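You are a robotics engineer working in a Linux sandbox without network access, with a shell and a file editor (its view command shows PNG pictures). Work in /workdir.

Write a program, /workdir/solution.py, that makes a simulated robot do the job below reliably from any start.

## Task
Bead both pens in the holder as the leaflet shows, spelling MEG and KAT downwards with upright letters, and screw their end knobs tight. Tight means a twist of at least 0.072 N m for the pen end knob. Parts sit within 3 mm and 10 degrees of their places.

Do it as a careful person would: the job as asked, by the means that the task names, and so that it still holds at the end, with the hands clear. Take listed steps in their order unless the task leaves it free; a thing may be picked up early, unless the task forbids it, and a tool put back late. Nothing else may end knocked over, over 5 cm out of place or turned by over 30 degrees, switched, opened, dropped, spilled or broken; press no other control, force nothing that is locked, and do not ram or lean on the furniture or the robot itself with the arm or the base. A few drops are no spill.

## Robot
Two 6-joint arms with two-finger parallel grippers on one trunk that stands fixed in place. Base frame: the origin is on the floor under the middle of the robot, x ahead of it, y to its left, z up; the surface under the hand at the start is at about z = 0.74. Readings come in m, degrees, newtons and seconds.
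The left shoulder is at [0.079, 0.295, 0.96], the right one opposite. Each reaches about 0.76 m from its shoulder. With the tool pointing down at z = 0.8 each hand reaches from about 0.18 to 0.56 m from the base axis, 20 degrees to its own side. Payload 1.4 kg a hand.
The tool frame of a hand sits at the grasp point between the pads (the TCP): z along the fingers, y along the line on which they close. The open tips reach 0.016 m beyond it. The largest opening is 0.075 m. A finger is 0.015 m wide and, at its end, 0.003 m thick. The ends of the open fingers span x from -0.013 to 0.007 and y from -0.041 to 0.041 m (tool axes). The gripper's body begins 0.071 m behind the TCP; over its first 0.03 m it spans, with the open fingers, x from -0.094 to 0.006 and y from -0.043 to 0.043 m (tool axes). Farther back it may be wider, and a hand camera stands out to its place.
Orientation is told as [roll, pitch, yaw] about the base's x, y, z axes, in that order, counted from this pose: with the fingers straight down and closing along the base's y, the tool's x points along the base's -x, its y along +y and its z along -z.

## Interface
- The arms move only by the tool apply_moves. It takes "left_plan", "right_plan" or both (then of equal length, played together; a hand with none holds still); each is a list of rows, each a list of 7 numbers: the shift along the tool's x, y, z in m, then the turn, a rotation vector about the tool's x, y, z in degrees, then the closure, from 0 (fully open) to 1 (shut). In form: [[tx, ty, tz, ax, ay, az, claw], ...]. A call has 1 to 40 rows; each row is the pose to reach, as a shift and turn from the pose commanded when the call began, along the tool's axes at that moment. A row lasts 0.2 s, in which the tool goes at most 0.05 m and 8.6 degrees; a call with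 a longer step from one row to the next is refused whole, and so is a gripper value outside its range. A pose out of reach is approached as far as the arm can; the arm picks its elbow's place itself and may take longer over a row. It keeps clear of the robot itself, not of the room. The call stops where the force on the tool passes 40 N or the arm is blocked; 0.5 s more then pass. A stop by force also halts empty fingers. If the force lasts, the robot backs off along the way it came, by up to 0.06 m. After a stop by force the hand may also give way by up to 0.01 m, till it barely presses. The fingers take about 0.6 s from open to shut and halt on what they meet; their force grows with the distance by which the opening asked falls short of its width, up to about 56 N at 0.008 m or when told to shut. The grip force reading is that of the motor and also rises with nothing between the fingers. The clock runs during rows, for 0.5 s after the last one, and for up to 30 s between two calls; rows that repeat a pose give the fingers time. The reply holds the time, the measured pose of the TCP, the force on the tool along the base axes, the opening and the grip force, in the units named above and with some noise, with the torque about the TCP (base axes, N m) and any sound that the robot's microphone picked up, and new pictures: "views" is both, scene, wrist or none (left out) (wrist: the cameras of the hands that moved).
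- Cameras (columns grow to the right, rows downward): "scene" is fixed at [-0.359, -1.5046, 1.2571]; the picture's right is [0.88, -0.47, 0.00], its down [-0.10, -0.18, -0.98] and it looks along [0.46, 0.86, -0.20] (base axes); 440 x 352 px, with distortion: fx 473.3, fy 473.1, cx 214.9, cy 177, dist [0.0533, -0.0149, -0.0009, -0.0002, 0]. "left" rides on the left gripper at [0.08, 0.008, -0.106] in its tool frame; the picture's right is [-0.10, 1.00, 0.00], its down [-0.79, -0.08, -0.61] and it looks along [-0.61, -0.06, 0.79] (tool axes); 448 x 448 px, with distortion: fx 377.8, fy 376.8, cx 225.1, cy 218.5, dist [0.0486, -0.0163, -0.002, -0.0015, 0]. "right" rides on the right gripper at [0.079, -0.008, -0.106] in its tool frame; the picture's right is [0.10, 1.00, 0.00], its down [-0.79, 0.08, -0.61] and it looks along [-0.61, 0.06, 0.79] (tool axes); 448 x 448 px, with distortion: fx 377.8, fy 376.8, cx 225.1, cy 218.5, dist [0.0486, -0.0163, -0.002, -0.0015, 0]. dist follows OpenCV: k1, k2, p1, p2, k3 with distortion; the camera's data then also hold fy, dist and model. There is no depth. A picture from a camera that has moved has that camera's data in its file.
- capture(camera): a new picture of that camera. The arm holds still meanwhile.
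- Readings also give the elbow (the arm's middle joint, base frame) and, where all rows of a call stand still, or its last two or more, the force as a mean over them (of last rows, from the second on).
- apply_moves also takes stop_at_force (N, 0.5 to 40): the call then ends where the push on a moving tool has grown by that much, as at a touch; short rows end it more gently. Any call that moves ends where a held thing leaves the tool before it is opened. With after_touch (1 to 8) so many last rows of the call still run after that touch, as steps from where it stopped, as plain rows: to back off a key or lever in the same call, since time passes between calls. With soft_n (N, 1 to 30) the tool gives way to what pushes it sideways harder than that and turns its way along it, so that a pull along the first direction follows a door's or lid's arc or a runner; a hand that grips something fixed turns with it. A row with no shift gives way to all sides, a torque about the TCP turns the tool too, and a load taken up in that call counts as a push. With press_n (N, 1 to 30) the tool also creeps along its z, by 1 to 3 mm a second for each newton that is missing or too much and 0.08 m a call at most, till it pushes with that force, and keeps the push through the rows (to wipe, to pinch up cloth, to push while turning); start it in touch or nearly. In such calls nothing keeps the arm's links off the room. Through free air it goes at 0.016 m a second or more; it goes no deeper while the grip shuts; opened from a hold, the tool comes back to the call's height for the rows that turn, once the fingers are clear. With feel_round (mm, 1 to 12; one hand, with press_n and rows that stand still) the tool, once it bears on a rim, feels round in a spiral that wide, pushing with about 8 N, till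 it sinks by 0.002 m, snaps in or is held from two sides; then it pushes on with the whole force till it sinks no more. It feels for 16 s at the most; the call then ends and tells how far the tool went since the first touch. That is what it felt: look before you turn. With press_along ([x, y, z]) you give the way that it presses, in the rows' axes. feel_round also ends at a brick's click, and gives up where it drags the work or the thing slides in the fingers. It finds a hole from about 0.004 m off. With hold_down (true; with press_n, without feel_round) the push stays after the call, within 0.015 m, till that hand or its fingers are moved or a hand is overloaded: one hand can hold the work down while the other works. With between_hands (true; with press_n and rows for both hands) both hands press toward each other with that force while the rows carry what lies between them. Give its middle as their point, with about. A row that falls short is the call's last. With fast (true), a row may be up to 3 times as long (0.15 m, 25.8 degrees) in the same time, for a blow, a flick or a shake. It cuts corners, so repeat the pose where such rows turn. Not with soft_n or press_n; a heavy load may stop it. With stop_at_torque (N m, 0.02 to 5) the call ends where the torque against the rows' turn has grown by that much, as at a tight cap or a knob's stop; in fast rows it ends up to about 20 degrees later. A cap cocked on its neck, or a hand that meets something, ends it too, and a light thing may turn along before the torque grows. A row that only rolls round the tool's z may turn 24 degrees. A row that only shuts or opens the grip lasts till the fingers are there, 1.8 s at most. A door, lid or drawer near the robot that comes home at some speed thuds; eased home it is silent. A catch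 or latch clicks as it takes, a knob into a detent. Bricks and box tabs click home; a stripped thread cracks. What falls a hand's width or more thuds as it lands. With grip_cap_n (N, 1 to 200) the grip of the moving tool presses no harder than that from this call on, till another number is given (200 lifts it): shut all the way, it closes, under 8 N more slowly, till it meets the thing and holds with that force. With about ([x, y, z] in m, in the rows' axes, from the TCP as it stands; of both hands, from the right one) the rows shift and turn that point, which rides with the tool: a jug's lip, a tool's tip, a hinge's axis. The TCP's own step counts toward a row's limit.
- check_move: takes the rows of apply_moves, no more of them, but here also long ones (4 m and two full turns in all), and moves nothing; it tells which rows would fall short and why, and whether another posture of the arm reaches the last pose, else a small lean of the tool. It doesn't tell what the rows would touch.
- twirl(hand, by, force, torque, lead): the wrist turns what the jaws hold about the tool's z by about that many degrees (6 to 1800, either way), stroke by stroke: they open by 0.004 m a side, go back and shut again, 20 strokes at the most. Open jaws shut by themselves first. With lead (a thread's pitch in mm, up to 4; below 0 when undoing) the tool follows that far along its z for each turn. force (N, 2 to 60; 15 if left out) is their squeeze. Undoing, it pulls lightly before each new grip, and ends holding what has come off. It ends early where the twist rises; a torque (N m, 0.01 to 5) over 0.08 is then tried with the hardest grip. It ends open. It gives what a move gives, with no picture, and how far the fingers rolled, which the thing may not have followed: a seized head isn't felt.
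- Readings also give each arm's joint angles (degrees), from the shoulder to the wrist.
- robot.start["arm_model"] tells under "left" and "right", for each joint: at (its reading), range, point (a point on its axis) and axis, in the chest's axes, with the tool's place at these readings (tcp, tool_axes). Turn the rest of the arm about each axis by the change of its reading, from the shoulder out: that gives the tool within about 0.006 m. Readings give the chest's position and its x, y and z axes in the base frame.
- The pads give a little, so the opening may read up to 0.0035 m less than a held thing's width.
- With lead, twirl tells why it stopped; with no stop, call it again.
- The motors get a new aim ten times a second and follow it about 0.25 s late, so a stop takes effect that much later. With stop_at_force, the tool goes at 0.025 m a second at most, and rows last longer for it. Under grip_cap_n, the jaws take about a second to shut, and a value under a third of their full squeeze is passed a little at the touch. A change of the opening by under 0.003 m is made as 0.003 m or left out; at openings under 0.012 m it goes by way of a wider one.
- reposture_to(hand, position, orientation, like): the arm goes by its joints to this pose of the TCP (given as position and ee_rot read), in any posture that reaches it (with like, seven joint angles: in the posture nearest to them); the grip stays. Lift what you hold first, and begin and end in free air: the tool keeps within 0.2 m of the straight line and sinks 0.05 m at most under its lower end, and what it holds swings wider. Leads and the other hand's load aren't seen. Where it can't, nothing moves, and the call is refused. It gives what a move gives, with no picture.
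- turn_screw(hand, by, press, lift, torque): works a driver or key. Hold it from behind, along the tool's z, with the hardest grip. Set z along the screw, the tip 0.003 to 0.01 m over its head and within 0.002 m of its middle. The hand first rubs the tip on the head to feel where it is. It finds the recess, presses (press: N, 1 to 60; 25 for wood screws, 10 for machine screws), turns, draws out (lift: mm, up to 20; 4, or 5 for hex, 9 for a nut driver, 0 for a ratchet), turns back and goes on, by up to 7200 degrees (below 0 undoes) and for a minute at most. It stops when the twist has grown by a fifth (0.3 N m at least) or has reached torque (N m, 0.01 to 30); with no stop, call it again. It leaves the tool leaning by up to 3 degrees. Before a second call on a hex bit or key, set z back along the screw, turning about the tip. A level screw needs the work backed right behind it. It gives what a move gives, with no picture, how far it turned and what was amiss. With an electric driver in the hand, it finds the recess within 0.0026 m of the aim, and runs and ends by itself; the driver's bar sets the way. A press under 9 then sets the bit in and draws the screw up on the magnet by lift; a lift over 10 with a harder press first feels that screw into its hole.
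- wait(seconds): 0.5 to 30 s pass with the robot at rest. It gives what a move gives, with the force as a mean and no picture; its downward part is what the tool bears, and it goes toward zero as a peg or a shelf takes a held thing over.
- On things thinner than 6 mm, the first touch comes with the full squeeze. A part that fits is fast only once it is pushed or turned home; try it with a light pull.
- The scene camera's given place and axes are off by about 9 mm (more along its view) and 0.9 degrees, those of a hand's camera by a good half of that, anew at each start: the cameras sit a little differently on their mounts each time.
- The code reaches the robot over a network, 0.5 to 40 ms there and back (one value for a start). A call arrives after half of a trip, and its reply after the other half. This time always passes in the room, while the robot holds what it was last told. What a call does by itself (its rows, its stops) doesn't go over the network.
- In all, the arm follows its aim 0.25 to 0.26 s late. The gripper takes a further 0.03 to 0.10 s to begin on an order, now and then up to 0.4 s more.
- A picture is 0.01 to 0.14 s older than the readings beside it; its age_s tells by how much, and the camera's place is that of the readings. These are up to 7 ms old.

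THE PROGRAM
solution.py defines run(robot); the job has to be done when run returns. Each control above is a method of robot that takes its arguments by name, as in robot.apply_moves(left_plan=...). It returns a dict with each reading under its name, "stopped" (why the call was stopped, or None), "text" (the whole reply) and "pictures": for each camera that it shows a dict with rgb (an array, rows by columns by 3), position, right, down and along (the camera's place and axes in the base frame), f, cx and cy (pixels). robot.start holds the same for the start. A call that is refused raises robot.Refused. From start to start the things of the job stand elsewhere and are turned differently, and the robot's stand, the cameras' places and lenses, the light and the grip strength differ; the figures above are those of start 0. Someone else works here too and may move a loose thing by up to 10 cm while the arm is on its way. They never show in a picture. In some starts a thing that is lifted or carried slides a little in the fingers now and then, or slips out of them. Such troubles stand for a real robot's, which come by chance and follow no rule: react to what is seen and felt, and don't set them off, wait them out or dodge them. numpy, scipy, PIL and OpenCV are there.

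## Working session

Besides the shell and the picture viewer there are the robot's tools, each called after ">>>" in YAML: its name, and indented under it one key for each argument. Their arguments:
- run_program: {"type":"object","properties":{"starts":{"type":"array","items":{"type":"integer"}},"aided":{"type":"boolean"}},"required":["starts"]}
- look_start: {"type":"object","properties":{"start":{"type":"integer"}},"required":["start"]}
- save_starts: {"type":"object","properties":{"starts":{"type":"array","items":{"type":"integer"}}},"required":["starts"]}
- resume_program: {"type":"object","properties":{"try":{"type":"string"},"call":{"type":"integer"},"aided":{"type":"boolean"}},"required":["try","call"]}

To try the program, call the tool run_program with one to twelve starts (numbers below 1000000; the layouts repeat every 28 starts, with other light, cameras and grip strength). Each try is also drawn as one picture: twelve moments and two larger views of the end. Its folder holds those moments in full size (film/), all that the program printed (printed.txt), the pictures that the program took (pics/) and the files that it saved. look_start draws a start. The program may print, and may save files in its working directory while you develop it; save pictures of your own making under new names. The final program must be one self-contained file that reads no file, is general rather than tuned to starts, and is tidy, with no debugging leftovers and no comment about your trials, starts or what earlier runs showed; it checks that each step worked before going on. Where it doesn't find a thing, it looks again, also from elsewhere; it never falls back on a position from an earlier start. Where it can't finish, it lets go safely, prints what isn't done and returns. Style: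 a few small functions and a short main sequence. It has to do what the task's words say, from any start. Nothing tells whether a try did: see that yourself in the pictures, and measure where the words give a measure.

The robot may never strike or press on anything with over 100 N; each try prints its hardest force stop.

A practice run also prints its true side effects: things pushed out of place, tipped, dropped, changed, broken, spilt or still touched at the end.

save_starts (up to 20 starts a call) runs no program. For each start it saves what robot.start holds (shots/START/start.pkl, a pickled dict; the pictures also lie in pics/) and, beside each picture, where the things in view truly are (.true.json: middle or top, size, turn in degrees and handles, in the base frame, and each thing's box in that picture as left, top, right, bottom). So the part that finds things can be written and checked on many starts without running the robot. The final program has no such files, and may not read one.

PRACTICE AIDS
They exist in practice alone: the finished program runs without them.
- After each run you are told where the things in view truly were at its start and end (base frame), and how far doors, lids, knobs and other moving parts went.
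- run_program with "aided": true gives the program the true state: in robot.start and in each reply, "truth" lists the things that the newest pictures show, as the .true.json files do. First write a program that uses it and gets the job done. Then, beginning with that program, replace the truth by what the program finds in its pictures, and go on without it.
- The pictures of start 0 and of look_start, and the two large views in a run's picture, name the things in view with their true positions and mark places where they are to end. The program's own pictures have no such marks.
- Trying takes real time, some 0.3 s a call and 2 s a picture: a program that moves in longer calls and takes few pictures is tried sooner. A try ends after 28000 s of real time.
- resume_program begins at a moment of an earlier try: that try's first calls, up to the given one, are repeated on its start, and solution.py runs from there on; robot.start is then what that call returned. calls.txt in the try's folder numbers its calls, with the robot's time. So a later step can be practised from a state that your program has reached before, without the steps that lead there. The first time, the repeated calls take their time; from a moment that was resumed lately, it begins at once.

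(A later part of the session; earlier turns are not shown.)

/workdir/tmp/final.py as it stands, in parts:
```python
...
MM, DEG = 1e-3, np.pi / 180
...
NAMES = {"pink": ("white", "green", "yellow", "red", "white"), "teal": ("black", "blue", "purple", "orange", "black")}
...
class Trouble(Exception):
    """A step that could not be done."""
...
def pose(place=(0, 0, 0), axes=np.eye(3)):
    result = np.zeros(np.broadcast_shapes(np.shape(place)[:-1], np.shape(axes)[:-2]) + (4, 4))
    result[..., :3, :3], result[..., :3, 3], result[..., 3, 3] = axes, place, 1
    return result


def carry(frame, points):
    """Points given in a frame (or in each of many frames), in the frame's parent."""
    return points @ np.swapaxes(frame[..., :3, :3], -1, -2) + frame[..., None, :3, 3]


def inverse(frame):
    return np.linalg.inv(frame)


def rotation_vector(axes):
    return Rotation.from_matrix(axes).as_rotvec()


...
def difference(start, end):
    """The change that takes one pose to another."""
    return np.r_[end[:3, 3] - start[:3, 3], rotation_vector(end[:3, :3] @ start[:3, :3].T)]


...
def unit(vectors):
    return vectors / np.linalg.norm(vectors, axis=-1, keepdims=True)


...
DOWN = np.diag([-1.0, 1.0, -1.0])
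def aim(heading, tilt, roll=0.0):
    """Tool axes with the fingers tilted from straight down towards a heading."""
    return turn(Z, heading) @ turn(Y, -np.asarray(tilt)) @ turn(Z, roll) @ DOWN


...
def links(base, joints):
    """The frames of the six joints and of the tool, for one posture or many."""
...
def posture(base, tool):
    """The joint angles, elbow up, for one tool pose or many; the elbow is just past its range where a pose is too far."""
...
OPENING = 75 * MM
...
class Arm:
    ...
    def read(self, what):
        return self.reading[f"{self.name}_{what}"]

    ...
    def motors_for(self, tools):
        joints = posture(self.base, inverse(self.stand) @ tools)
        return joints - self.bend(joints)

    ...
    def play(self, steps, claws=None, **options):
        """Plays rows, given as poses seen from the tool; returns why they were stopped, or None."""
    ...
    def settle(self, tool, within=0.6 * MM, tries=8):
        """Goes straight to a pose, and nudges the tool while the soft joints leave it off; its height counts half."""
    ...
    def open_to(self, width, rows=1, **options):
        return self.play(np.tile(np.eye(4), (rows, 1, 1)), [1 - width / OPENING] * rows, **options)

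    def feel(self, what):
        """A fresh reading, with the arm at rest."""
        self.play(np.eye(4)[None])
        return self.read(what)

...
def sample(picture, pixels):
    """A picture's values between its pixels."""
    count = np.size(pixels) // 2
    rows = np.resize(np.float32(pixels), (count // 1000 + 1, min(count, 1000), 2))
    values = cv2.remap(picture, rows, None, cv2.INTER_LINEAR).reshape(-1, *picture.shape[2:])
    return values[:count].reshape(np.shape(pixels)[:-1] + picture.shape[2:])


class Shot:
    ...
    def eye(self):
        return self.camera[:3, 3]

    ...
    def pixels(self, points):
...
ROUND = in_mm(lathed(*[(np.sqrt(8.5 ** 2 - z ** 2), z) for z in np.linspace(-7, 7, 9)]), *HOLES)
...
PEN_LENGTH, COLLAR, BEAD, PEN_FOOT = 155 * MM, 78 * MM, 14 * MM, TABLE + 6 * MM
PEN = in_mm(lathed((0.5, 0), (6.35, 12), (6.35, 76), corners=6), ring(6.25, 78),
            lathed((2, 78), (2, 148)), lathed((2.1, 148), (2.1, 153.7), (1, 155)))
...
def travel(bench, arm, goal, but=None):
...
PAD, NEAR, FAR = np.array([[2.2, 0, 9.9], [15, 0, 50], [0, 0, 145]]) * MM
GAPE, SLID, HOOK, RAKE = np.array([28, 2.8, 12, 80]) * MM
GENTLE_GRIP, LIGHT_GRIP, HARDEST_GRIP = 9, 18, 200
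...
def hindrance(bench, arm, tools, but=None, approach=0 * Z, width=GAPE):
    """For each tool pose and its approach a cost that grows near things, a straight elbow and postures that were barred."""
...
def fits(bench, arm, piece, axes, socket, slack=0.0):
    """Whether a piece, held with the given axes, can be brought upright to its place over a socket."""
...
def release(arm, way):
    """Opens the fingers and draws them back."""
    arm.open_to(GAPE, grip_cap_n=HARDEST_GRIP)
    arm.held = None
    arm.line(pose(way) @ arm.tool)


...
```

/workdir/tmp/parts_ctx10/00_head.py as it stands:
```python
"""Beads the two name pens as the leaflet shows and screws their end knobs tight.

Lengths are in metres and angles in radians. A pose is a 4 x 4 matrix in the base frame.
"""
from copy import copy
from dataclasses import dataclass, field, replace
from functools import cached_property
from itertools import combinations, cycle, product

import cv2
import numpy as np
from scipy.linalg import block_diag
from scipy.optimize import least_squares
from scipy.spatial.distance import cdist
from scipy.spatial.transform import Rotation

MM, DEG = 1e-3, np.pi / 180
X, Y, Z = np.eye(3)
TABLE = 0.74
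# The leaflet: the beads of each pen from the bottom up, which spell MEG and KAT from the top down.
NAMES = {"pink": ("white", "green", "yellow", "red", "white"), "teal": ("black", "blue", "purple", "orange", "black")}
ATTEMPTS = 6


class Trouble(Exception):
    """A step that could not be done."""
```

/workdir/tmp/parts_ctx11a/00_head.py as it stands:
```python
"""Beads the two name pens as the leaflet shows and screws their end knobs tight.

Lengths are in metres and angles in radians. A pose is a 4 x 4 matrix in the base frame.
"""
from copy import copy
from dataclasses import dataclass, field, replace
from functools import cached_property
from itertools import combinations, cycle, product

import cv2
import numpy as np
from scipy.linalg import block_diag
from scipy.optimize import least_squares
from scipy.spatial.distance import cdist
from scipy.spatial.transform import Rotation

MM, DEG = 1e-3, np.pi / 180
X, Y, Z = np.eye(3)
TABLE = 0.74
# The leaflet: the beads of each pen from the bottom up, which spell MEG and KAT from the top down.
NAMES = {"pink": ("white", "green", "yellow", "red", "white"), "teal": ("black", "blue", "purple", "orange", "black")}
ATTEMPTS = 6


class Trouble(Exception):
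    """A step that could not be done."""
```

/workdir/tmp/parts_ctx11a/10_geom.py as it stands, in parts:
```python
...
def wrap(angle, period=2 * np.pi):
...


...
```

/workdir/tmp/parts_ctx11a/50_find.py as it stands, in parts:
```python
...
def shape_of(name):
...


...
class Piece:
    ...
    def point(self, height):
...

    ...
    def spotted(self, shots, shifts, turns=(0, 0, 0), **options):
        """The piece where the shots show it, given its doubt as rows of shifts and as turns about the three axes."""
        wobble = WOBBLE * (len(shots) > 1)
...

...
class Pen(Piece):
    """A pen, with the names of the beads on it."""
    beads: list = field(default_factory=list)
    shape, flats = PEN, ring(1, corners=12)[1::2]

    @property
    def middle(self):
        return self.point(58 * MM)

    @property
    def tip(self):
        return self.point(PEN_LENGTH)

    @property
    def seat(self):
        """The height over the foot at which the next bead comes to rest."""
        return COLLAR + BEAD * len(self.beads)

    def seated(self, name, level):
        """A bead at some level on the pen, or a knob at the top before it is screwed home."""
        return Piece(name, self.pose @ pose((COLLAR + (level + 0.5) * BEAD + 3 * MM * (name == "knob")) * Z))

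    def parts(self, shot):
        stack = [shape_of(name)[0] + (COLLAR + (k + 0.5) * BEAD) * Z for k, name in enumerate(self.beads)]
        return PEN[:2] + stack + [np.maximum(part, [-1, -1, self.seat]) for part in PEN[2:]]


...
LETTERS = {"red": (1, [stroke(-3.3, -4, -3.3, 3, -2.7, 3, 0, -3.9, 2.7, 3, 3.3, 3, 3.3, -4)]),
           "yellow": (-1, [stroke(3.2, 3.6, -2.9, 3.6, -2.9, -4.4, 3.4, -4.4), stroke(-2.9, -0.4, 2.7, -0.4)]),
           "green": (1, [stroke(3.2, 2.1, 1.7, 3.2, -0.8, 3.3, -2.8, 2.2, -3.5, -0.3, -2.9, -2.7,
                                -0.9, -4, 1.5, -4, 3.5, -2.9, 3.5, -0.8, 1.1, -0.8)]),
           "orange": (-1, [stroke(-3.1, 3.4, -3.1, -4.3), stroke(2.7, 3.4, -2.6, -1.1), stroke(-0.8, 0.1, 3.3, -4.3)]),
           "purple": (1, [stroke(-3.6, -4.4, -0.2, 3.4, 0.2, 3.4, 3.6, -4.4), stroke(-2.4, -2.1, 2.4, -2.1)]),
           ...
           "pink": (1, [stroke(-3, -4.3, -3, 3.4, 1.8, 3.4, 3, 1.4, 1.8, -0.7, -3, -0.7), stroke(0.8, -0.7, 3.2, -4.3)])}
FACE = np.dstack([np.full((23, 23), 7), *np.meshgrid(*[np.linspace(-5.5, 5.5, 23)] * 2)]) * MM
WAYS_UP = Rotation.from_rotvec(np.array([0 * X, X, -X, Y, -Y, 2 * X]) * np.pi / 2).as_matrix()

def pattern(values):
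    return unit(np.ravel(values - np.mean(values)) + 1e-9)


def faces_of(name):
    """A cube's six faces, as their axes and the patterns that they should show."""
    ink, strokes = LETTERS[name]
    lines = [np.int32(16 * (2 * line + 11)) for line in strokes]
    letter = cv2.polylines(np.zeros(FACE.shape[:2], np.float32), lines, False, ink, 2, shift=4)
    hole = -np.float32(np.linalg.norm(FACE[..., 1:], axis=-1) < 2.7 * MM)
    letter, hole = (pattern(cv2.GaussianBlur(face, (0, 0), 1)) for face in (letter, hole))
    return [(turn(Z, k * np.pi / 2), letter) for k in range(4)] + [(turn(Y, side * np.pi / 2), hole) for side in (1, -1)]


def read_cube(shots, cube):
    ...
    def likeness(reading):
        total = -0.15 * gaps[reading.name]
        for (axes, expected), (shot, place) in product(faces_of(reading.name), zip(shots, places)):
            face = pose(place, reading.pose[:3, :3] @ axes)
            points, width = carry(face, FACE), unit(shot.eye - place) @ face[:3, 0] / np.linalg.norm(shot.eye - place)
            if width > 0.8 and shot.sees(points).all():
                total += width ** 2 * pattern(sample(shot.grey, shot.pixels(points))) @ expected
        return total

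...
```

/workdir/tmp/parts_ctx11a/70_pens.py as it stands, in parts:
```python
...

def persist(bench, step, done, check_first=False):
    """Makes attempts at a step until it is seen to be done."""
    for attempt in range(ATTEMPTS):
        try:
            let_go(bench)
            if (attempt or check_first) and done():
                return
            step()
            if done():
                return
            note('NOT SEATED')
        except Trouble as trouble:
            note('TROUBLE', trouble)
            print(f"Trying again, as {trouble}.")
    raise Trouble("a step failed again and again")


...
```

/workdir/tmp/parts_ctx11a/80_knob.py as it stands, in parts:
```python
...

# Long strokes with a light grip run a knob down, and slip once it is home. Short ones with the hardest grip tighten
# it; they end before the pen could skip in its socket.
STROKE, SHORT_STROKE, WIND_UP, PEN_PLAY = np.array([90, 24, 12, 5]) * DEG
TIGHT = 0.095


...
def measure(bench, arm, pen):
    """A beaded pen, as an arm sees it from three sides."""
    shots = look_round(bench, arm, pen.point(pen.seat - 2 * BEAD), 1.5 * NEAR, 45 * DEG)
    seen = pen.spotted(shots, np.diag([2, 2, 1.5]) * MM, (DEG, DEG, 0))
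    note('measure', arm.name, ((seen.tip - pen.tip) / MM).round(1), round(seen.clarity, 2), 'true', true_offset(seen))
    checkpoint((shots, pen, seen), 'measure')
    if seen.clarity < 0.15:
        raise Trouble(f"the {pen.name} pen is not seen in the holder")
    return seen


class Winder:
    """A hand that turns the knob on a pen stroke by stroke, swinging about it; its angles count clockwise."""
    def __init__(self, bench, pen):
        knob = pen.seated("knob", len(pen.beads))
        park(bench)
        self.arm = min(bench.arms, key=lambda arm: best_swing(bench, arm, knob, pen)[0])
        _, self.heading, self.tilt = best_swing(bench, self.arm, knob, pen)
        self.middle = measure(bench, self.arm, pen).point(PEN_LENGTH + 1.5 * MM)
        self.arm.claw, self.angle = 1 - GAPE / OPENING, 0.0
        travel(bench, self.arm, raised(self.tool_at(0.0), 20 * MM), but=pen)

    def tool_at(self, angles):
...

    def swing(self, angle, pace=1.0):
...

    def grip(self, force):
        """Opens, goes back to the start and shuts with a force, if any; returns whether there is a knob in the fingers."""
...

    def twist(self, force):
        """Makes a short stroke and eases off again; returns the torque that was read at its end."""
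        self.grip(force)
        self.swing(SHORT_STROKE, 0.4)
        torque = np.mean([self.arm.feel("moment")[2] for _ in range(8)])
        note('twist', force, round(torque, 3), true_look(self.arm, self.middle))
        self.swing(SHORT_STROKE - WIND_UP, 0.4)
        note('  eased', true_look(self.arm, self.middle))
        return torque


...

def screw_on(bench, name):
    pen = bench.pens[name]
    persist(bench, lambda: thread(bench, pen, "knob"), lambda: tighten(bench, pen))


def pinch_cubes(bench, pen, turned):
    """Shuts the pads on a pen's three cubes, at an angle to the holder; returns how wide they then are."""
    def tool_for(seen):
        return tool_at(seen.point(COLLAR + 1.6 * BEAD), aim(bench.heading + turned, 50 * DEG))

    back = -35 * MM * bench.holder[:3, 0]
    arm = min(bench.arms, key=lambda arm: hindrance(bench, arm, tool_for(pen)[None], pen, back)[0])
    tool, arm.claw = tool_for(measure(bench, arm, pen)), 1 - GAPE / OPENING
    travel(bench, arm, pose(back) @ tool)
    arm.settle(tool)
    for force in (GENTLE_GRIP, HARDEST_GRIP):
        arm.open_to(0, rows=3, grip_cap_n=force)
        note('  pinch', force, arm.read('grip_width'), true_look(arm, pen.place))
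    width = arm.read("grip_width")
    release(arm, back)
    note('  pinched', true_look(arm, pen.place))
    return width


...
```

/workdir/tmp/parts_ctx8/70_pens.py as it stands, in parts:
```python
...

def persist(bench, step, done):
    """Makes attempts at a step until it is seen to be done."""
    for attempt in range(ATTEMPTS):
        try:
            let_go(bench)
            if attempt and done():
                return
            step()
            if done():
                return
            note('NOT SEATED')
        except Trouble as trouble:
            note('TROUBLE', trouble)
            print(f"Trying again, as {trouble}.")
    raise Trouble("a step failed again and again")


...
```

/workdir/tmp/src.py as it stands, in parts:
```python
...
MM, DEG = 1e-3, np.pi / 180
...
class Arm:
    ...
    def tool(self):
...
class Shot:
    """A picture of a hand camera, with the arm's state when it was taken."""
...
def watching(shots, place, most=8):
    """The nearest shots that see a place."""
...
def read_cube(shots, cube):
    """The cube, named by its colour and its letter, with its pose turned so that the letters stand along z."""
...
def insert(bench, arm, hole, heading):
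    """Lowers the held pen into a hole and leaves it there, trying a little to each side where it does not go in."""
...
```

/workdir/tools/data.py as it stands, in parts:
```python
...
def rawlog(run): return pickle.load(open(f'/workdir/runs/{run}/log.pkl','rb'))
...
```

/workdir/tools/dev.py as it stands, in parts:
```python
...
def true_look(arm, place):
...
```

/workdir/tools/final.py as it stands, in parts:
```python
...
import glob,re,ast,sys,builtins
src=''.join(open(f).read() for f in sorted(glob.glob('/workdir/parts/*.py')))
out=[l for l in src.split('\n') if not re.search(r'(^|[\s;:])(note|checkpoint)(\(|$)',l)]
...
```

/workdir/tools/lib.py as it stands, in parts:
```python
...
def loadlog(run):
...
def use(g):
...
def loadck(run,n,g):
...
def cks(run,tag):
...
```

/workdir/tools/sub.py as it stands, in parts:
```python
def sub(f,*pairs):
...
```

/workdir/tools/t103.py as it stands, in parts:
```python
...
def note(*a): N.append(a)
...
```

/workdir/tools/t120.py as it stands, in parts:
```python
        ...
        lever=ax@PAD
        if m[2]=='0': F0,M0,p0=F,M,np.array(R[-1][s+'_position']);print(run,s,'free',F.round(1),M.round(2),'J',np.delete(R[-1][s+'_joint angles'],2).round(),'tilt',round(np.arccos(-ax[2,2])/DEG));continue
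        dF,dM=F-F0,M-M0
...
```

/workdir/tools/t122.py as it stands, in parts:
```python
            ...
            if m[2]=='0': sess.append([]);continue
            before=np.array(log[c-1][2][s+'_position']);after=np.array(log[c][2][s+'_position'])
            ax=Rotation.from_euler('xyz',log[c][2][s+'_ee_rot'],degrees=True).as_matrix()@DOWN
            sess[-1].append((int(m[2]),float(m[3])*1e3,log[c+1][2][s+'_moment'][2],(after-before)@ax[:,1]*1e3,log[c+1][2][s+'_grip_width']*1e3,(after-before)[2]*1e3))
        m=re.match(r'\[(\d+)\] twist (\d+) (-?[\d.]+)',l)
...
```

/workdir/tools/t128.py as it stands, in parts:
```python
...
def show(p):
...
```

```bash
cd /workdir; cat > tools/t130.py <<'EOF'
import sys,re; sys.path.insert(0,'/workdir/tools')
from data import *
use(globals())
for run in sys.argv[1:]:
    log=rawlog(run);b,_=loadck(run,cks(run,'step')[-1],globals());txt=''
    for l in open(f'/workdir/runs/{run}/notes.txt'):
        m=re.match(r'\[(\d+)\]\s+pinch (\d+) ([\d.]+)',l)
        if not m: continue
        c=int(m[1]);arm=b.left if 'left_plan' in log[c][1] else b.right
        arm.reading=log[c][2];y=arm.tool[:3,1]
        txt+=' [%s %s w%.1f yaw %.1f roll %.1f]'%(arm.name[0],m[2],float(m[3])*1e3,wrap(np.arctan2(y[1],y[0])-np.pi/2-b.heading,np.pi)/DEG,np.arcsin(y[2])/DEG)
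    print(run[-3:],'heading %.1f'%(b.heading/DEG),txt)
EOF
python tools/t130.py 034_start{157,147,142,144,145,153,155,160,167} | cut -c1-170; grep -n "def wrap" -A3 parts/10_geom.py
```

```text
157 heading -0.5  [l 9 w13.9 yaw -0.3 roll 0.4] [l 200 w13.6 yaw -0.3 roll 0.3] [l 9 w16.7 yaw -0.1 roll 0.1] [l 200 w13.9 yaw -0.1 roll 0.4]
147 heading -0.2  [l 9 w14.3 yaw -0.0 roll 0.2] [l 200 w13.6 yaw -0.1 roll 0.2] [l 9 w14.0 yaw -0.4 roll 0.3] [l 200 w13.6 yaw -0.5 roll 0.3]
142 heading -0.0  [l 9 w14.0 yaw -0.2 roll 0.3] [l 200 w13.7 yaw -0.1 roll 0.3] [l 9 w14.0 yaw -0.0 roll 0.3] [l 200 w13.7 yaw 0.0 roll 0.2]
144 heading 0.5  [l 9 w14.0 yaw -0.2 roll 0.6] [l 200 w13.7 yaw -0.1 roll 0.6] [r 9 w14.0 yaw 0.0 roll -0.4] [r 200 w13.7 yaw 0.0 roll -0.4]
145 heading -0.1  [l 9 w14.0 yaw 0.0 roll 0.2] [l 200 w13.5 yaw 0.0 roll 0.3] [l 9 w14.0 yaw -0.3 roll 0.5] [l 200 w13.5 yaw -0.1 roll 0.3]
153 heading 0.6  [l 9 w13.9 yaw -0.3 roll 0.1] [l 200 w13.4 yaw -0.3 roll 0.2] [l 9 w13.9 yaw 0.0 roll 0.3] [l 200 w13.6 yaw 0.0 roll 0.3]
155 heading 0.1  [l 9 w14.3 yaw -0.3 roll 0.0] [l 200 w13.8 yaw -0.3 roll 0.0] [l 9 w14.0 yaw 0.3 roll 0.6] [l 200 w13.5 yaw 0.2 roll 0.8]
160 heading 0.2  [l 9 w13.9 yaw 0.0 roll 0.4] [l 200 w13.5 yaw -0.1 roll 0.4] [r 9 w13.9 yaw 0.0 roll -0.1] [r 200 w13.7 yaw 0.0 roll -0.1]
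167 heading -0.1  [l 9 w14.1 yaw -0.1 roll -0.0] [l 200 w13.8 yaw -0.1 roll -0.0] [r 9 w14.3 yaw 0.1 roll -0.2] [r 200 w13.6 yaw 0.1 roll -0.1]
61:def wrap(angle, period=2 * np.pi):
62-    return (angle + period / 2) % period - period / 2
63-
64-
```

```bash
cd /workdir/tools; cat > ed.py <<'EOF'
from sub import *
F='50_find.py'
sub(F,'''FACE = np.dstack([np.full((23, 23), 7), *np.meshgrid(*[np.linspace(-5.5, 5.5, 23)] * 2)]) * MM''',
'''FACE = np.dstack([np.full((27, 27), 7), *np.meshgrid(*[np.linspace(-6.5, 6.5, 27)] * 2)]) * MM''')
sub(F,'''def pattern(values):
    return unit(np.ravel(values - np.mean(values)) + 1e-9)


''','')
sub(F,'''    """A cube's six faces, as their axes and the patterns that they should show."""
    ink, strokes = LETTERS[name]
    lines = [np.int32(16 * (2 * line + 11)) for line in strokes]
''','''    """A cube's six faces, as their axes and the patterns that they should show within a millimetre of their middles."""
    ink, strokes = LETTERS[name]
    lines = [np.int32(16 * (2 * line + 13)) for line in strokes]
''')
sub(F,'''(pattern(cv2.GaussianBlur(face, (0, 0), 1)) for face in (letter, hole))''','''(cv2.GaussianBlur(face, (0, 0), 1)[2:-2, 2:-2] for face in (letter, hole))''')
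sub(F,'''                total += width ** 2 * pattern(sample(shot.grey, shot.pixels(points))) @ expected
''','''                patch = np.float32(sample(shot.grey, shot.pixels(points)))
                total += width ** 2 * cv2.matchTemplate(patch, expected, cv2.TM_CCOEFF_NORMED).max()
''')
sub(F,'''    """A pen, with the names of the beads on it."""
    beads: list = field(default_factory=list)
''','''    """A pen, with the names of the beads on it and the strokes that its knob has had."""
    beads: list = field(default_factory=list)
    strokes: int = 0
    rounds_only: bool = False
''')
sub(F,'''        return PEN[:2] + stack + [np.maximum''','''        if self.rounds_only:
            return PEN[:2] + [part for part, name in zip(stack, self.beads) if shape_of(name) is ROUND]
        return PEN[:2] + stack + [np.maximum''')
F='80_knob.py'
sub(F,'''# Long strokes with a light grip run a knob down, and slip once it is home. Short ones with the hardest grip tighten
# it; they end before the pen could skip in its socket.
STROKE, SHORT_STROKE, WIND_UP, PEN_PLAY = np.array([90, 24, 12, 5]) * DEG
TIGHT = 0.095
''','''# Long strokes with a light grip run a knob down, and slip once it is home. Short ones with the hardest grip tighten
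# it; they go on in small steps, so as to end before the pen could skip in its socket.
STROKE, SHORT_STROKE, SMALL_STEP, WIND_UP, PEN_PLAY = np.array([90, 20, 4, 12, 5]) * DEG
RUN_DOWN, TIGHT = 28, 0.105
''')
sub(F,'''    """A beaded pen, as an arm sees it from three sides."""''','''    """A beaded pen, as an arm sees it from three sides; the cubes may have turned, so they count only at need."""''')
sub(F,'''    seen = pen.spotted(shots, np.diag([2, 2, 1.5]) * MM, (DEG, DEG, 0))
    note('measure\'''','''    fits = [replace(pen, rounds_only=only).spotted(shots, np.diag([2, 2, 1.5]) * MM, (DEG, DEG, 0)) for only in (True, False)]
    seen = fits[0] if fits[0].clarity > 0.2 else fits[1]
    note('measure\'''')
sub(F,'''fits = [replace''','''sightings = [replace''')
sub(F,'''    seen = fits[0] if fits[0].clarity > 0.2 else fits[1]''','''    seen = sightings[0] if sightings[0].clarity > 0.2 else sightings[1]''')
sub(F,'''.point(PEN_LENGTH + 1.5 * MM)''','''.point(PEN_LENGTH - 0.5 * MM)''')
s=open('/workdir/parts/'+F).read()
a=s.index('    def twist(self, force):');b=s.index('def screw_on')
s=s[:a]+'''    def step_on(self):
        """Turns a little further, without pressing on where the knob holds the hand off its way."""
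        told = links(self.arm.base, self.arm.motors_for(self.tool_at(self.angle + np.array([0, SMALL_STEP]))))[-1]
        self.arm.play(inverse(told[:1]) @ told[1:])
        self.angle += SMALL_STEP

    def twist(self, force, enough):
        """Makes a short stroke, a little longer till the torque is enough, and eases off; returns the torques read."""
        self.grip(force)
        self.swing(SHORT_STROKE, 0.4)
        torques = []
        while len(torques) < 7 and max(torques, default=0) < enough:
            if torques:
                self.step_on()
            torques.append(np.mean([self.arm.feel("moment")[2] for _ in range(5)]))
        note('twist', force, np.round(torques, 3), self.arm.read('grip_width'), self.arm.read('force'), true_look(self.arm, self.middle))
        self.swing(self.angle - WIND_UP, 0.4)
        note('  eased', true_look(self.arm, self.middle))
        return torques


def tighten(bench, pen):
    """Screws the knob on a pen down till it resists three times running; returns whether there is one."""
    hand = Winder(bench, pen)
    try:
        enough = TIGHT + np.mean(hand.twist(0, np.inf))
        for strokes in (max(RUN_DOWN - pen.strokes, 1), 3, 4):
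            for _ in range(strokes):
                if not hand.grip(LIGHT_GRIP):
                    pen.strokes = 0
                    return False
                hand.swing(STROKE)
                pen.strokes += 1
            if all(hand.twist(HARDEST_GRIP, enough)[-1] >= enough for _ in range(3)):
                hand.swing(hand.angle - PEN_PLAY, 0.4)
                note('  centred', true_look(hand.arm, hand.middle))
                return True
        raise Trouble(f"the knob on the {pen.name} pen does not get tight")
    finally:
        release(hand.arm, 25 * MM * Z)


'''+s[b:]
a=s.index('def pinch_cubes')
s=s[:a]+'''def pinch_cubes(bench, pen, askew):
    """Shuts the pads on a pen's three cubes, first askew and then square with the holder; returns how wide they are."""
    def tools_for(seen):
        axes = aim(bench.heading + np.array([askew, 0]), np.full(2, 50 * DEG))
        return tool_at(seen.point(COLLAR + 1.6 * BEAD) + 2 * MM * bench.holder[:3, 0], axes)

    back = -35 * MM * bench.holder[:3, 0]
    arm = min(bench.arms, key=lambda arm: hindrance(bench, arm, tools_for(pen), pen, back).sum())
    tools, arm.claw = tools_for(measure(bench, arm, pen)), 1 - GAPE / OPENING
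    travel(bench, arm, pose(back) @ tools[0])
    for tool in tools:
        arm.open_to(GAPE)
        arm.settle(tool)
        for force in (GENTLE_GRIP, HARDEST_GRIP):
            arm.open_to(0, rows=3, grip_cap_n=force)
            note('  pinch', force, arm.read('grip_width'), true_look(arm, pen.place))
    width = arm.read("grip_width")
    release(arm, back)
    note('  pinched', true_look(arm, pen.place))
    return width


def square_cubes(bench, name):
    """Lines the letters up with the holder; a cube that stays corner first shows by its width."""
    pen, askew = bench.pens[name], cycle(np.array([8, -20, 20, 0]) * DEG)
    persist(bench, lambda: None, lambda: abs(pinch_cubes(bench, pen, next(askew)) - BEAD) < 2 * MM)


'''
open('/workdir/parts/'+F,'w').write(s)
F='70_pens.py'
sub(F,'def persist(bench, step, done, check_first=False):','def persist(bench, step, done):')
sub(F,'if (attempt or check_first) and done():','if attempt and done():')
EOF
python ed.py && cd .. && python tools/final.py tmp/final.py; cat tools/build.sh; grep -n "check_first\|pattern" parts/*.py; grep -n -A14 "^def hindrance" parts/*.py; grep -n -A6 "^def aim" parts/*.py
```

```text
unused {'run', '_', '__init__'}
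undefined set()
 unused in parts {'shot'}
1859 lines; longest 131 ; over 130: 1 ; functions 202
removed 49
  - for arm in arms: note(arm.name, arm.offsets / DEG, arm.sag, arm.mount[:3, 3] / MM)
  - for p in [p for p in self.pieces if p.name != 'other']: note('piece', 'crowded' * int(p.cr
  - gap = clearance(bench, arm, min(ways, key=lambda way: way[0])[1][::16], width, but).min();
  - k = np.argmin(costs); note('  grasp', arm.name, piece.name, round(costs[k], 1), 'h/t/r/twi
  - before = arm.held; note
  - k = np.argmin(costs); note('set down', held.name, spot, round(costs[k], 1), 'h/t/r/slant',
#!/bin/bash
# build.sh [experiment file]: development build
cd /workdir; cat parts/*.py tools/dev.py $1 > solution.py; python3 -m py_compile solution.py
parts/50_find.py:219:    """A cube's six faces, as their axes and the patterns that they should show within a millimetre of their middles."""
parts/58_survey.py:17:    """Shots of the table from well above the things, with the pattern swung about the arm's shoulder."""
parts/65_grasp.py:24:def hindrance(bench, arm, tools, but=None, approach=0 * Z, width=GAPE):
parts/65_grasp.py-25-    """For each tool pose and its approach a cost that grows near things, a straight elbow and postures that were barred."""
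parts/65_grasp.py-26-    pairs, costs = np.array([tools, pose(approach) @ tools]), np.full(len(tools), np.inf)
parts/65_grasp.py-27-    usable = arm.reaches(pairs.reshape(-1, 4, 4)).reshape(2, -1).all(0)
parts/65_grasp.py-28-    if usable.any():
parts/65_grasp.py-29-        motors = arm.motors_for(pairs[:, usable].reshape(-1, 4, 4))
parts/65_grasp.py-30-        gaps = clearance(bench, arm, motors, width, but).reshape(2, -1).min(0)
parts/65_grasp.py-31-        slack = motors[:, 2].reshape(2, -1).min(0) - JOINT_RANGE[0, 2]
parts/65_grasp.py-32-        costs[usable] = np.where(gaps > 0, 20 * np.exp(-np.abs(gaps) / (3 * MM)), np.inf) + np.exp(-slack / (10 * DEG))
parts/65_grasp.py-33-        for barred in arm.barred:
parts/65_grasp.py-34-            costs[usable] += 5 * np.exp(-((motors[-usable.sum():] - barred) ** 2).sum(1) / (25 * DEG) ** 2)
parts/65_grasp.py-35-    return costs
parts/65_grasp.py-36-
parts/65_grasp.py-37-
parts/65_grasp.py-38-def hidden(bench, arm, tools, place):
parts/10_geom.py:68:def aim(heading, tilt, roll=0.0):
parts/10_geom.py-69-    """Tool axes with the fingers tilted from straight down towards a heading."""
parts/10_geom.py-70-    return turn(Z, heading) @ turn(Y, -np.asarray(tilt)) @ turn(Z, roll) @ DOWN
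parts/10_geom.py-71-
parts/10_geom.py-72-
parts/10_geom.py-73-@dataclass
parts/10_geom.py-74-class Box:
--
parts/65_grasp.py:173:def aim_at(bench, arm, piece, tool):
parts/65_grasp.py-174-    """From over a grasp, the piece as a last look shows it; as it was known where something hides it."""
parts/65_grasp.py-175-    if hidden(bench, arm, tool[None], piece.middle) > 0.4:
parts/65_grasp.py-176-        return piece
parts/65_grasp.py-177-    seen = piece.sighted(arm.look(), 1.5 * MM)
parts/65_grasp.py-178-    note('pick', piece.name, ((seen.middle - piece.middle) / MM).round(1), round(seen.clarity, 2), round(piece.clarity, 2))
parts/65_grasp.py-179-    if seen.clarity < 0.45 * piece.clarity:
```

```bash
cd /workdir; awk 'length>130{print FILENAME": "FNR": "substr($0,1,60)}' tmp/final.py; cat > tools/t131.py <<'EOF'
import sys,re; sys.path.insert(0,'/workdir/tools')
from data import *
use(globals())
run=sys.argv[1];log=rawlog(run)
steps=[int(l[1:l.index(']')]) for l in open(f'/workdir/runs/{run}/notes.txt') if 'STEP a knob' in l]
b,_=loadck(run,steps[-1],globals())
for p in b.pens.values(): p.__dict__.setdefault('strokes',0)
class Mock:
    class Refused(Exception): pass
    n=0;turn=0.;rows=0
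    def __init__(s): s.reading=dict(log[steps[-1]][2])
    def apply_moves(s,**k):
        arm=b.left if 'left_plan' in k else b.right;rows=np.array(k[arm.name+'_plan']);s.n+=1;s.rows+=len(rows)
        P=np.array([np.eye(4)]+[pose(r[:3],Rotation.from_rotvec(r[3:6]*DEG).as_matrix()) for r in rows]);D=inverse(P[:-1])@P[1:]
        assert len(rows)<=40 and np.linalg.norm(D[:,:3,3],axis=1).max()<=.05 and np.linalg.norm(rotation_vector(D[:,:3,:3]),axis=1).max()<=8.6*DEG
        arm.reading=s.reading;old=arm.tool;T=arm.told@P[-1];m=posture(arm.base,T);r=dict(s.reading)
        r[arm.name+'_joint angles']=np.insert(m/DEG*[-arm.side,1,1,1,arm.side,arm.side]+[0,0,90,90,90,0],2,0)
        r[arm.name+'_position']=T[:3,3];r[arm.name+'_ee_rot']=Rotation.from_matrix(T[:3,:3]@DOWN.T).as_euler('xyz',degrees=True)
        shut=rows[-1,6]==1;r[arm.name+'_grip_width']=.0131 if shut else (1-rows[-1,6])*.075
        arm.reading=r;d=difference(old,arm.tool)[5];s.turn=s.turn-d if shut else 0
        r[arm.name+'_moment']=np.array([0,0,.03+max(s.turn/DEG-12,0)*.006]);r['stopped']=None;s.reading=r
        if len(rows)==1 and abs(d)>DEG: print('   step',round(d/DEG,2),'pad moved',((carry(arm.tool,PAD[None])-carry(old,PAD[None]))*1e3).round(2))
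        return r
M=Mock()
for a in b.arms: a.robot=M;a.reading=M.reading
c=cks(run,'measure')[1];shots,_,_=loadck(run,c,globals())
look_round=lambda *a,**k: shots
note=lambda *a: print(*a) if a[0] in('twist','measure','TROUBLE','  pinch') else 0
true_look=true_offset=lambda *a:None
checkpoint=lambda *a:None
name=[n for n in NAMES][1]
print(tighten(b,b.pens[name]),M.n,M.rows,b.pens[name].strokes)
print(tighten(b,b.pens[name]),M.n,M.rows,b.pens[name].strokes)
square_cubes(b,name);print(M.n)
EOF
python tools/t131.py 034_start162 2>&1 | cut -c1-150 | uniq | head -50
```

```text
tmp/final.py: 1705:     sightings = [replace(pen, rounds_only=only).spotted(shot
measure left [-1.  -0.8  0.5] 0.59 true None
   step -4.0 pad moved [[-0.  0. -0.]]
twist 0 [0.03 0.03 0.03 0.03 0.03 0.03 0.03] 0.027999999999999997 [-3.5, 2.2, -2.5] None
   step -4.0 pad moved [[-0.  0. -0.]]
twist 200 [0.078 0.102 0.126 0.15 ] 0.0131 [-3.5, 2.2, -2.5] None
   step -4.0 pad moved [[-0.  0. -0.]]
twist 200 [0.078 0.102 0.126 0.15 ] 0.0131 [-3.5, 2.2, -2.5] None
   step -4.0 pad moved [[-0.  0. -0.]]
twist 200 [0.078 0.102 0.126 0.15 ] 0.0131 [-3.5, 2.2, -2.5] None
True 278 1155 28
measure left [-1.  -0.8  0.5] 0.59 true None
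   step -4.0 pad moved [[-0.  0. -0.]]
twist 0 [0.03 0.03 0.03 0.03 0.03 0.03 0.03] 0.027999999999999997 [-3.5, 2.2, -2.5] None
   step -4.0 pad moved [[-0.  0. -0.]]
twist 200 [0.078 0.102 0.126 0.15 ] 0.0131 [-3.5, 2.2, -2.5] None
   step -4.0 pad moved [[-0.  0. -0.]]
twist 200 [0.078 0.102 0.126 0.15 ] 0.0131 [-3.5, 2.2, -2.5] None
   step -4.0 pad moved [[-0.  0. -0.]]
twist 200 [0.078 0.102 0.126 0.15 ] 0.0131 [-3.5, 2.2, -2.5] None
True 421 1421 29
measure right [-1.  -0.8  0.5] 0.59 true None
  pinch 9 0.0131 None
  pinch 200 0.0131 None
  pinch 9 0.0131 None
  pinch 200 0.0131 None
433
```

```bash
cd /workdir; grep -n -B12 -A12 "identify(" parts/55_bench.py | grep -v "note(" | cut -c1-150 | head -70; head -5 runs/034_start157/calls.txt | cut -c1-200; grep -n "checkpoint" runs/034_start157/notes.txt | head -3
```

```text
101-
102-    def find_pieces(self, shots):
103-        """Notes all that looks like a bead or a knob; amid many edges it is more likely a part of something else."""
104-        points = GRID + (self.floor(GRID) + 7 * MM)[..., None] * Z
105-        spots = overhead(shots, Shot.spottiness, points)
106-        busy = cv2.medianBlur(np.uint8(100 * spots), 25) / 100 - np.median(spots[spots > 0])
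107-        fittings = np.r_[carry(self.holder, SOCKETS), carry(self.rack, RACK_HOLES)]
108-        self.pieces = []
109-        for cell in peaks(spots, 12 * MM, 0.6):
110-            own = watching(shots, points[cell])
111-            if len(own) < 2 or self.tabs.distance(points[cell]) < 5 * MM or cdist([points[cell]], fittings).min() < 2 * BEAD:
112-                continue
113:            piece = identify(own, points[cell]) if busy[cell] < 0.25 else Piece("other", pose(points[cell]))
114-            piece.crowded = busy[cell] > 0.1 and (piece.clarity < 0.6 or piece.name in PALE)
115-            if all(np.linalg.norm(piece.place - other.place) > 10 * MM for other in self.pieces):
116-                self.pieces.append(piece)
118-
119-
1 2.4 s apply_moves
2 5.1 s apply_moves
3 6.8 s apply_moves
4 7.5 s apply_moves
5 9.4 s apply_moves
46:[64] checkpoint survey
48:[64] checkpoint step
53:[70] checkpoint close
```

```bash
cd /workdir; cat > tools/t132.py <<'EOF'
import sys,re; sys.path.insert(0,'/workdir/tools')
from data import *
use(globals())
note=lambda *a:None
for run in sys.argv[1:]:
    c=cks(run,'step')[0]
    b,_=loadck(run,c,globals());shots=[]
    for n,k,r in loadlog(run)[1:c+1]:
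        for a in b.arms:
            if a.name in r.get('pictures',{}): a.reading=r;shots.append(Shot(a,r['pictures'][a.name]))
    out=[]
    for p in b.pieces:
        if p.name in LETTERS and p.clarity>.4:
            own=watching(shots,p.place)
            if len(own)<2: continue
            q=read_cube(own,p)
            out.append(p.name[:3]+('' if q.name==p.name else '>'+q.name.upper())+('' if q.pose[:3,2]@p.pose[:3,2]>.9 else '(up %d>%d)'%(round(p.pose[2,2]),round(q.pose[2,2])))+('' if p.pose[2,2]>.9 else '*'))
    print(run[-3:],*out)
EOF
time python tools/t132.py 034_start{162,157,147,142,144,145,153,155,160,167} 2>&1 | cut -c1-170
```

```text
162 pur pin ora* blu yel ora gre(up 1>-1) red ora(up 0>-1)*
157 gre yel red pur ora blu pin
147 red pur gre pin blu ora yel blu* ora>YELLOW(up -1>0)* yel(up 0>0)*
142 ora pur gre blu yel pin red ora* ora*
144 blu pur red pin ora yel gre(up 0>0)*
145 red pur ora pin yel blu gre ora* yel*
153 yel pur red gre ora blu pin ora*
155 red pur gre pin ora yel blu ora* ora* yel*
160 pur red yel blu gre ora pin ora*
167 blu gre* yel red ora pin pur ora*
real	0m35.495s
user	0m34.563s
sys	0m0.910s
```

```bash
cd /workdir/tools; cat > ed.py <<'EOF'
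from sub import *
F='80_knob.py'
sub(F,'''    sightings = [replace(pen, rounds_only=only).spotted(shots, np.diag([2, 2, 1.5]) * MM, (DEG, DEG, 0)) for only in (True, False)]
    seen = sightings[0] if sightings[0].clarity > 0.2 else sightings[1]
''','''    doubt = np.diag([2, 2, 1.5]) * MM, (DEG, DEG, 0)
    seen = replace(pen, rounds_only=True).spotted(shots, *doubt)
    if seen.clarity < 0.2:
        seen = pen.spotted(shots, *doubt)
''')
sub(F,'''        enough = TIGHT + np.mean(hand.twist(0, np.inf))
''','''        friction = np.mean(hand.twist(0, np.inf))
''')
sub(F,'''            if all(hand.twist(HARDEST_GRIP, enough)[-1] >= enough for _ in range(3)):
                hand.swing(hand.angle - PEN_PLAY, 0.4)
''','''            twists = (hand.twist(HARDEST_GRIP, friction + TIGHT)[-1] - friction for _ in range(3))
            torques = list(takewhile(lambda torque: torque >= TIGHT, twists))
            if len(torques) == 3:
                hand.swing(hand.angle - PEN_PLAY, 0.4)
                print(f"The knob on the {pen.name} pen held {np.mean(torques):.2f} N m after {pen.strokes} strokes.")
''')
sub('00_head.py','combinations, cycle, product','combinations, cycle, product, takewhile')
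EOF
python ed.py && cd .. && python tools/t131.py 034_start162 2>&1 | grep -v "step -4" | cut -c1-100 | uniq | head -14; python tools/final.py /workdir/solution.py | head -4; sed -n '/^# -* the knobs/,$p' solution.py; cp -r parts tmp/parts_ctx11b
```

```text
measure left [-1.  -0.8  0.5] 0.59 true None
twist 0 [0.03 0.03 0.03 0.03 0.03 0.03 0.03] 0.027999999999999997 [-3.5, 2.2, -2.5] None
twist 200 [0.078 0.102 0.126 0.15 ] 0.0131 [-3.5, 2.2, -2.5] None
The knob on the teal pen held 0.12 N m after 28 strokes.
True 278 1155 28
measure left [-1.  -0.8  0.5] 0.59 true None
twist 0 [0.03 0.03 0.03 0.03 0.03 0.03 0.03] 0.027999999999999997 [-3.5, 2.2, -2.5] None
twist 200 [0.078 0.102 0.126 0.15 ] 0.0131 [-3.5, 2.2, -2.5] None
The knob on the teal pen held 0.12 N m after 29 strokes.
True 421 1421 29
measure right [-1.  -0.8  0.5] 0.59 true None
  pinch 9 0.0131 None
  pinch 200 0.0131 None
  pinch 9 0.0131 None
unused {'_', 'run', '__init__'}
undefined set()
 unused in parts {'shot'}
1864 lines; longest 130 ; over 130: 0 ; functions 202
# ---------------------------------------------------------------- the knobs

# Long strokes with a light grip run a knob down, and slip once it is home. Short ones with the hardest grip tighten
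# it; they go on in small steps, so as to end before the pen could skip in its socket.
STROKE, SHORT_STROKE, SMALL_STEP, WIND_UP, PEN_PLAY = np.array([90, 20, 4, 12, 5]) * DEG
RUN_DOWN, TIGHT = 28, 0.105


def best_swing(bench, arm, knob, pen):
    """The cost, the first heading and the tilt of the best clockwise stroke about a knob."""
    headings, choices = bearing(arm, knob.place) + np.arange(120, -121, -5) * DEG, []
    count = round(STROKE / (5 * DEG)) + 1
    for tilt in np.arange(30, 56, 5) * DEG:
        tools = tool_at(knob.place, aim(headings, np.full(len(headings), tilt)))
        costs = hindrance(bench, arm, tools, pen, 8 * MM * unit(knob.place - arm.base))
        costs += 0.1 * (headings - bearing(arm, knob.place)) ** 2 + abs(tilt - 40 * DEG)
        choices += [(costs[k:k + count].mean(), headings[k], tilt) for k in range(len(headings) - count + 1)]
    return min(choices)


def measure(bench, arm, pen):
    """A beaded pen, as an arm sees it from three sides; the cubes may have turned, so they count only at need."""
    shots = look_round(bench, arm, pen.point(pen.seat - 2 * BEAD), 1.5 * NEAR, 45 * DEG)
    doubt = np.diag([2, 2, 1.5]) * MM, (DEG, DEG, 0)
    seen = replace(pen, rounds_only=True).spotted(shots, *doubt)
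    if seen.clarity < 0.2:
        seen = pen.spotted(shots, *doubt)
    if seen.clarity < 0.15:
        raise Trouble(f"the {pen.name} pen is not seen in the holder")
    return seen


class Winder:
    """A hand that turns the knob on a pen stroke by stroke, swinging about it; its angles count clockwise."""

    def __init__(self, bench, pen):
        knob = pen.seated("knob", len(pen.beads))
        park(bench)
        self.arm = min(bench.arms, key=lambda arm: best_swing(bench, arm, knob, pen)[0])
        _, self.heading, self.tilt = best_swing(bench, self.arm, knob, pen)
        self.middle = measure(bench, self.arm, pen).point(PEN_LENGTH - 0.5 * MM)
        self.arm.claw, self.angle = 1 - GAPE / OPENING, 0.0
        travel(bench, self.arm, raised(self.tool_at(0.0), 20 * MM), but=pen)

    def tool_at(self, angles):
        return tool_at(self.middle, aim(self.heading - angles, self.tilt + 0 * angles))

    def swing(self, angle, pace=1.0):
        if self.arm.follow(self.arm.motors_for(self.tool_at(np.linspace(self.angle, angle, 100))), pace):
            raise Trouble("the hand was stopped while turning the knob")
        self.angle = angle

    def grip(self, force):
        """Opens, goes back to the start and shuts with a force, if any; returns whether there is a knob in the fingers."""
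        self.arm.open_to(GAPE)
        self.swing(0.0)
        self.arm.settle(self.tool_at(0.0), within=MM)
        if force:
            self.arm.open_to(0, grip_cap_n=force)
        return 10 * MM < self.arm.read("grip_width") < 16 * MM

    def step_on(self):
        """Turns a little further, without pressing on where the knob holds the hand off its way."""
        told = links(self.arm.base, self.arm.motors_for(self.tool_at(self.angle + np.array([0, SMALL_STEP]))))[-1]
        self.arm.play(inverse(told[:1]) @ told[1:])
        self.angle += SMALL_STEP

    def twist(self, force, enough):
        """Makes a short stroke, a little longer till the torque is enough, and eases off; returns the torques read."""
        self.grip(force)
        self.swing(SHORT_STROKE, 0.4)
        torques = []
        while len(torques) < 7 and max(torques, default=0) < enough:
            if torques:
                self.step_on()
            torques.append(np.mean([self.arm.feel("moment")[2] for _ in range(5)]))
        self.swing(self.angle - WIND_UP, 0.4)
        return torques


def tighten(bench, pen):
    """Screws the knob on a pen down till it resists three times running; returns whether there is one."""
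    hand = Winder(bench, pen)
    try:
        friction = np.mean(hand.twist(0, np.inf))
        for strokes in (max(RUN_DOWN - pen.strokes, 1), 3, 4):
            for _ in range(strokes):
                if not hand.grip(LIGHT_GRIP):
                    pen.strokes = 0
                    return False
                hand.swing(STROKE)
                pen.strokes += 1
            twists = (hand.twist(HARDEST_GRIP, friction + TIGHT)[-1] - friction for _ in range(3))
            torques = list(takewhile(lambda torque: torque >= TIGHT, twists))
            if len(torques) == 3:
                hand.swing(hand.angle - PEN_PLAY, 0.4)
                print(f"The knob on the {pen.name} pen held {np.mean(torques):.2f} N m after {pen.strokes} strokes.")
                return True
        raise Trouble(f"the knob on the {pen.name} pen does not get tight")
    finally:
        release(hand.arm, 25 * MM * Z)


def screw_on(bench, name):
    pen = bench.pens[name]
    persist(bench, lambda: thread(bench, pen, "knob"), lambda: tighten(bench, pen))


def pinch_cubes(bench, pen, askew):
    """Shuts the pads on a pen's three cubes, first askew and then square with the holder; returns how wide they are."""
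    def tools_for(seen):
        axes = aim(bench.heading + np.array([askew, 0]), np.full(2, 50 * DEG))
        return tool_at(seen.point(COLLAR + 1.6 * BEAD) + 2 * MM * bench.holder[:3, 0], axes)

    back = -35 * MM * bench.holder[:3, 0]
    arm = min(bench.arms, key=lambda arm: hindrance(bench, arm, tools_for(pen), pen, back).sum())
    tools, arm.claw = tools_for(measure(bench, arm, pen)), 1 - GAPE / OPENING
    travel(bench, arm, pose(back) @ tools[0])
    for tool in tools:
        arm.open_to(GAPE)
        arm.settle(tool)
        for force in (GENTLE_GRIP, HARDEST_GRIP):
            arm.open_to(0, rows=3, grip_cap_n=force)
    width = arm.read("grip_width")
    release(arm, back)
    return width


def square_cubes(bench, name):
    """Lines the letters up with the holder; a cube that stays corner first shows by its width."""
    pen, askew = bench.pens[name], cycle(np.array([8, -20, 20, 0]) * DEG)
    persist(bench, lambda: None, lambda: abs(pinch_cubes(bench, pen, next(askew)) - BEAD) < 2 * MM)


# ---------------------------------------------------------------- the job

def prepare(bench):
    """Takes stock of the bench, from other places each time that fails."""
    for attempt in range(ATTEMPTS):
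        try:
            return take_stock(bench, attempt * 5 * DEG)
        except Trouble as trouble:
            print(f"Looking again, as {trouble}.")
    raise Trouble("the things for the job were not found")


def leaflet_steps(bench):
    """What is to be done, in order: the words for it, the function and the pen."""
    nearest_first = sorted(NAMES, key=lambda name: bench.pens[name].place @ bench.holder[:3, 0] if name in bench.pens else np.inf)
    return ([(f"the {name} pen into the holder", seat_pen, name) for name in nearest_first]
            + [(f"the {beads[k]} bead onto the {name} pen", add_bead, name) for k in range(5) for name, beads in NAMES.items()]
            + [(f"a knob tight onto the {name} pen", screw_on, name) for name in NAMES]
            + [(f"the letters on the {name} pen square", square_cubes, name) for name in NAMES])


def work(bench, steps):
    """Does the steps, and strikes each off the list once it is done."""
    while steps:
        _, step, name = steps[0]
        step(bench, name)
        steps.pop(0)


def tidy_up(bench):
    """Leaves both hands empty and clear of the work."""
    for _ in range(ATTEMPTS):
        try:
            return let_go(bench)
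        except Trouble as trouble:
            print(f"Drawing back again, as {trouble}.")


def run(robot):
    bench = Bench(robot)
    steps = leaflet_steps(bench)
    try:
        prepare(bench)
        steps = leaflet_steps(bench)
        work(bench, steps)
    except Exception as trouble:
        print(f"Stopping, as {trouble}. Not done: {'; '.join(words for words, _, _ in steps)}.")
    if bench.board is not None:
        tidy_up(bench)
```

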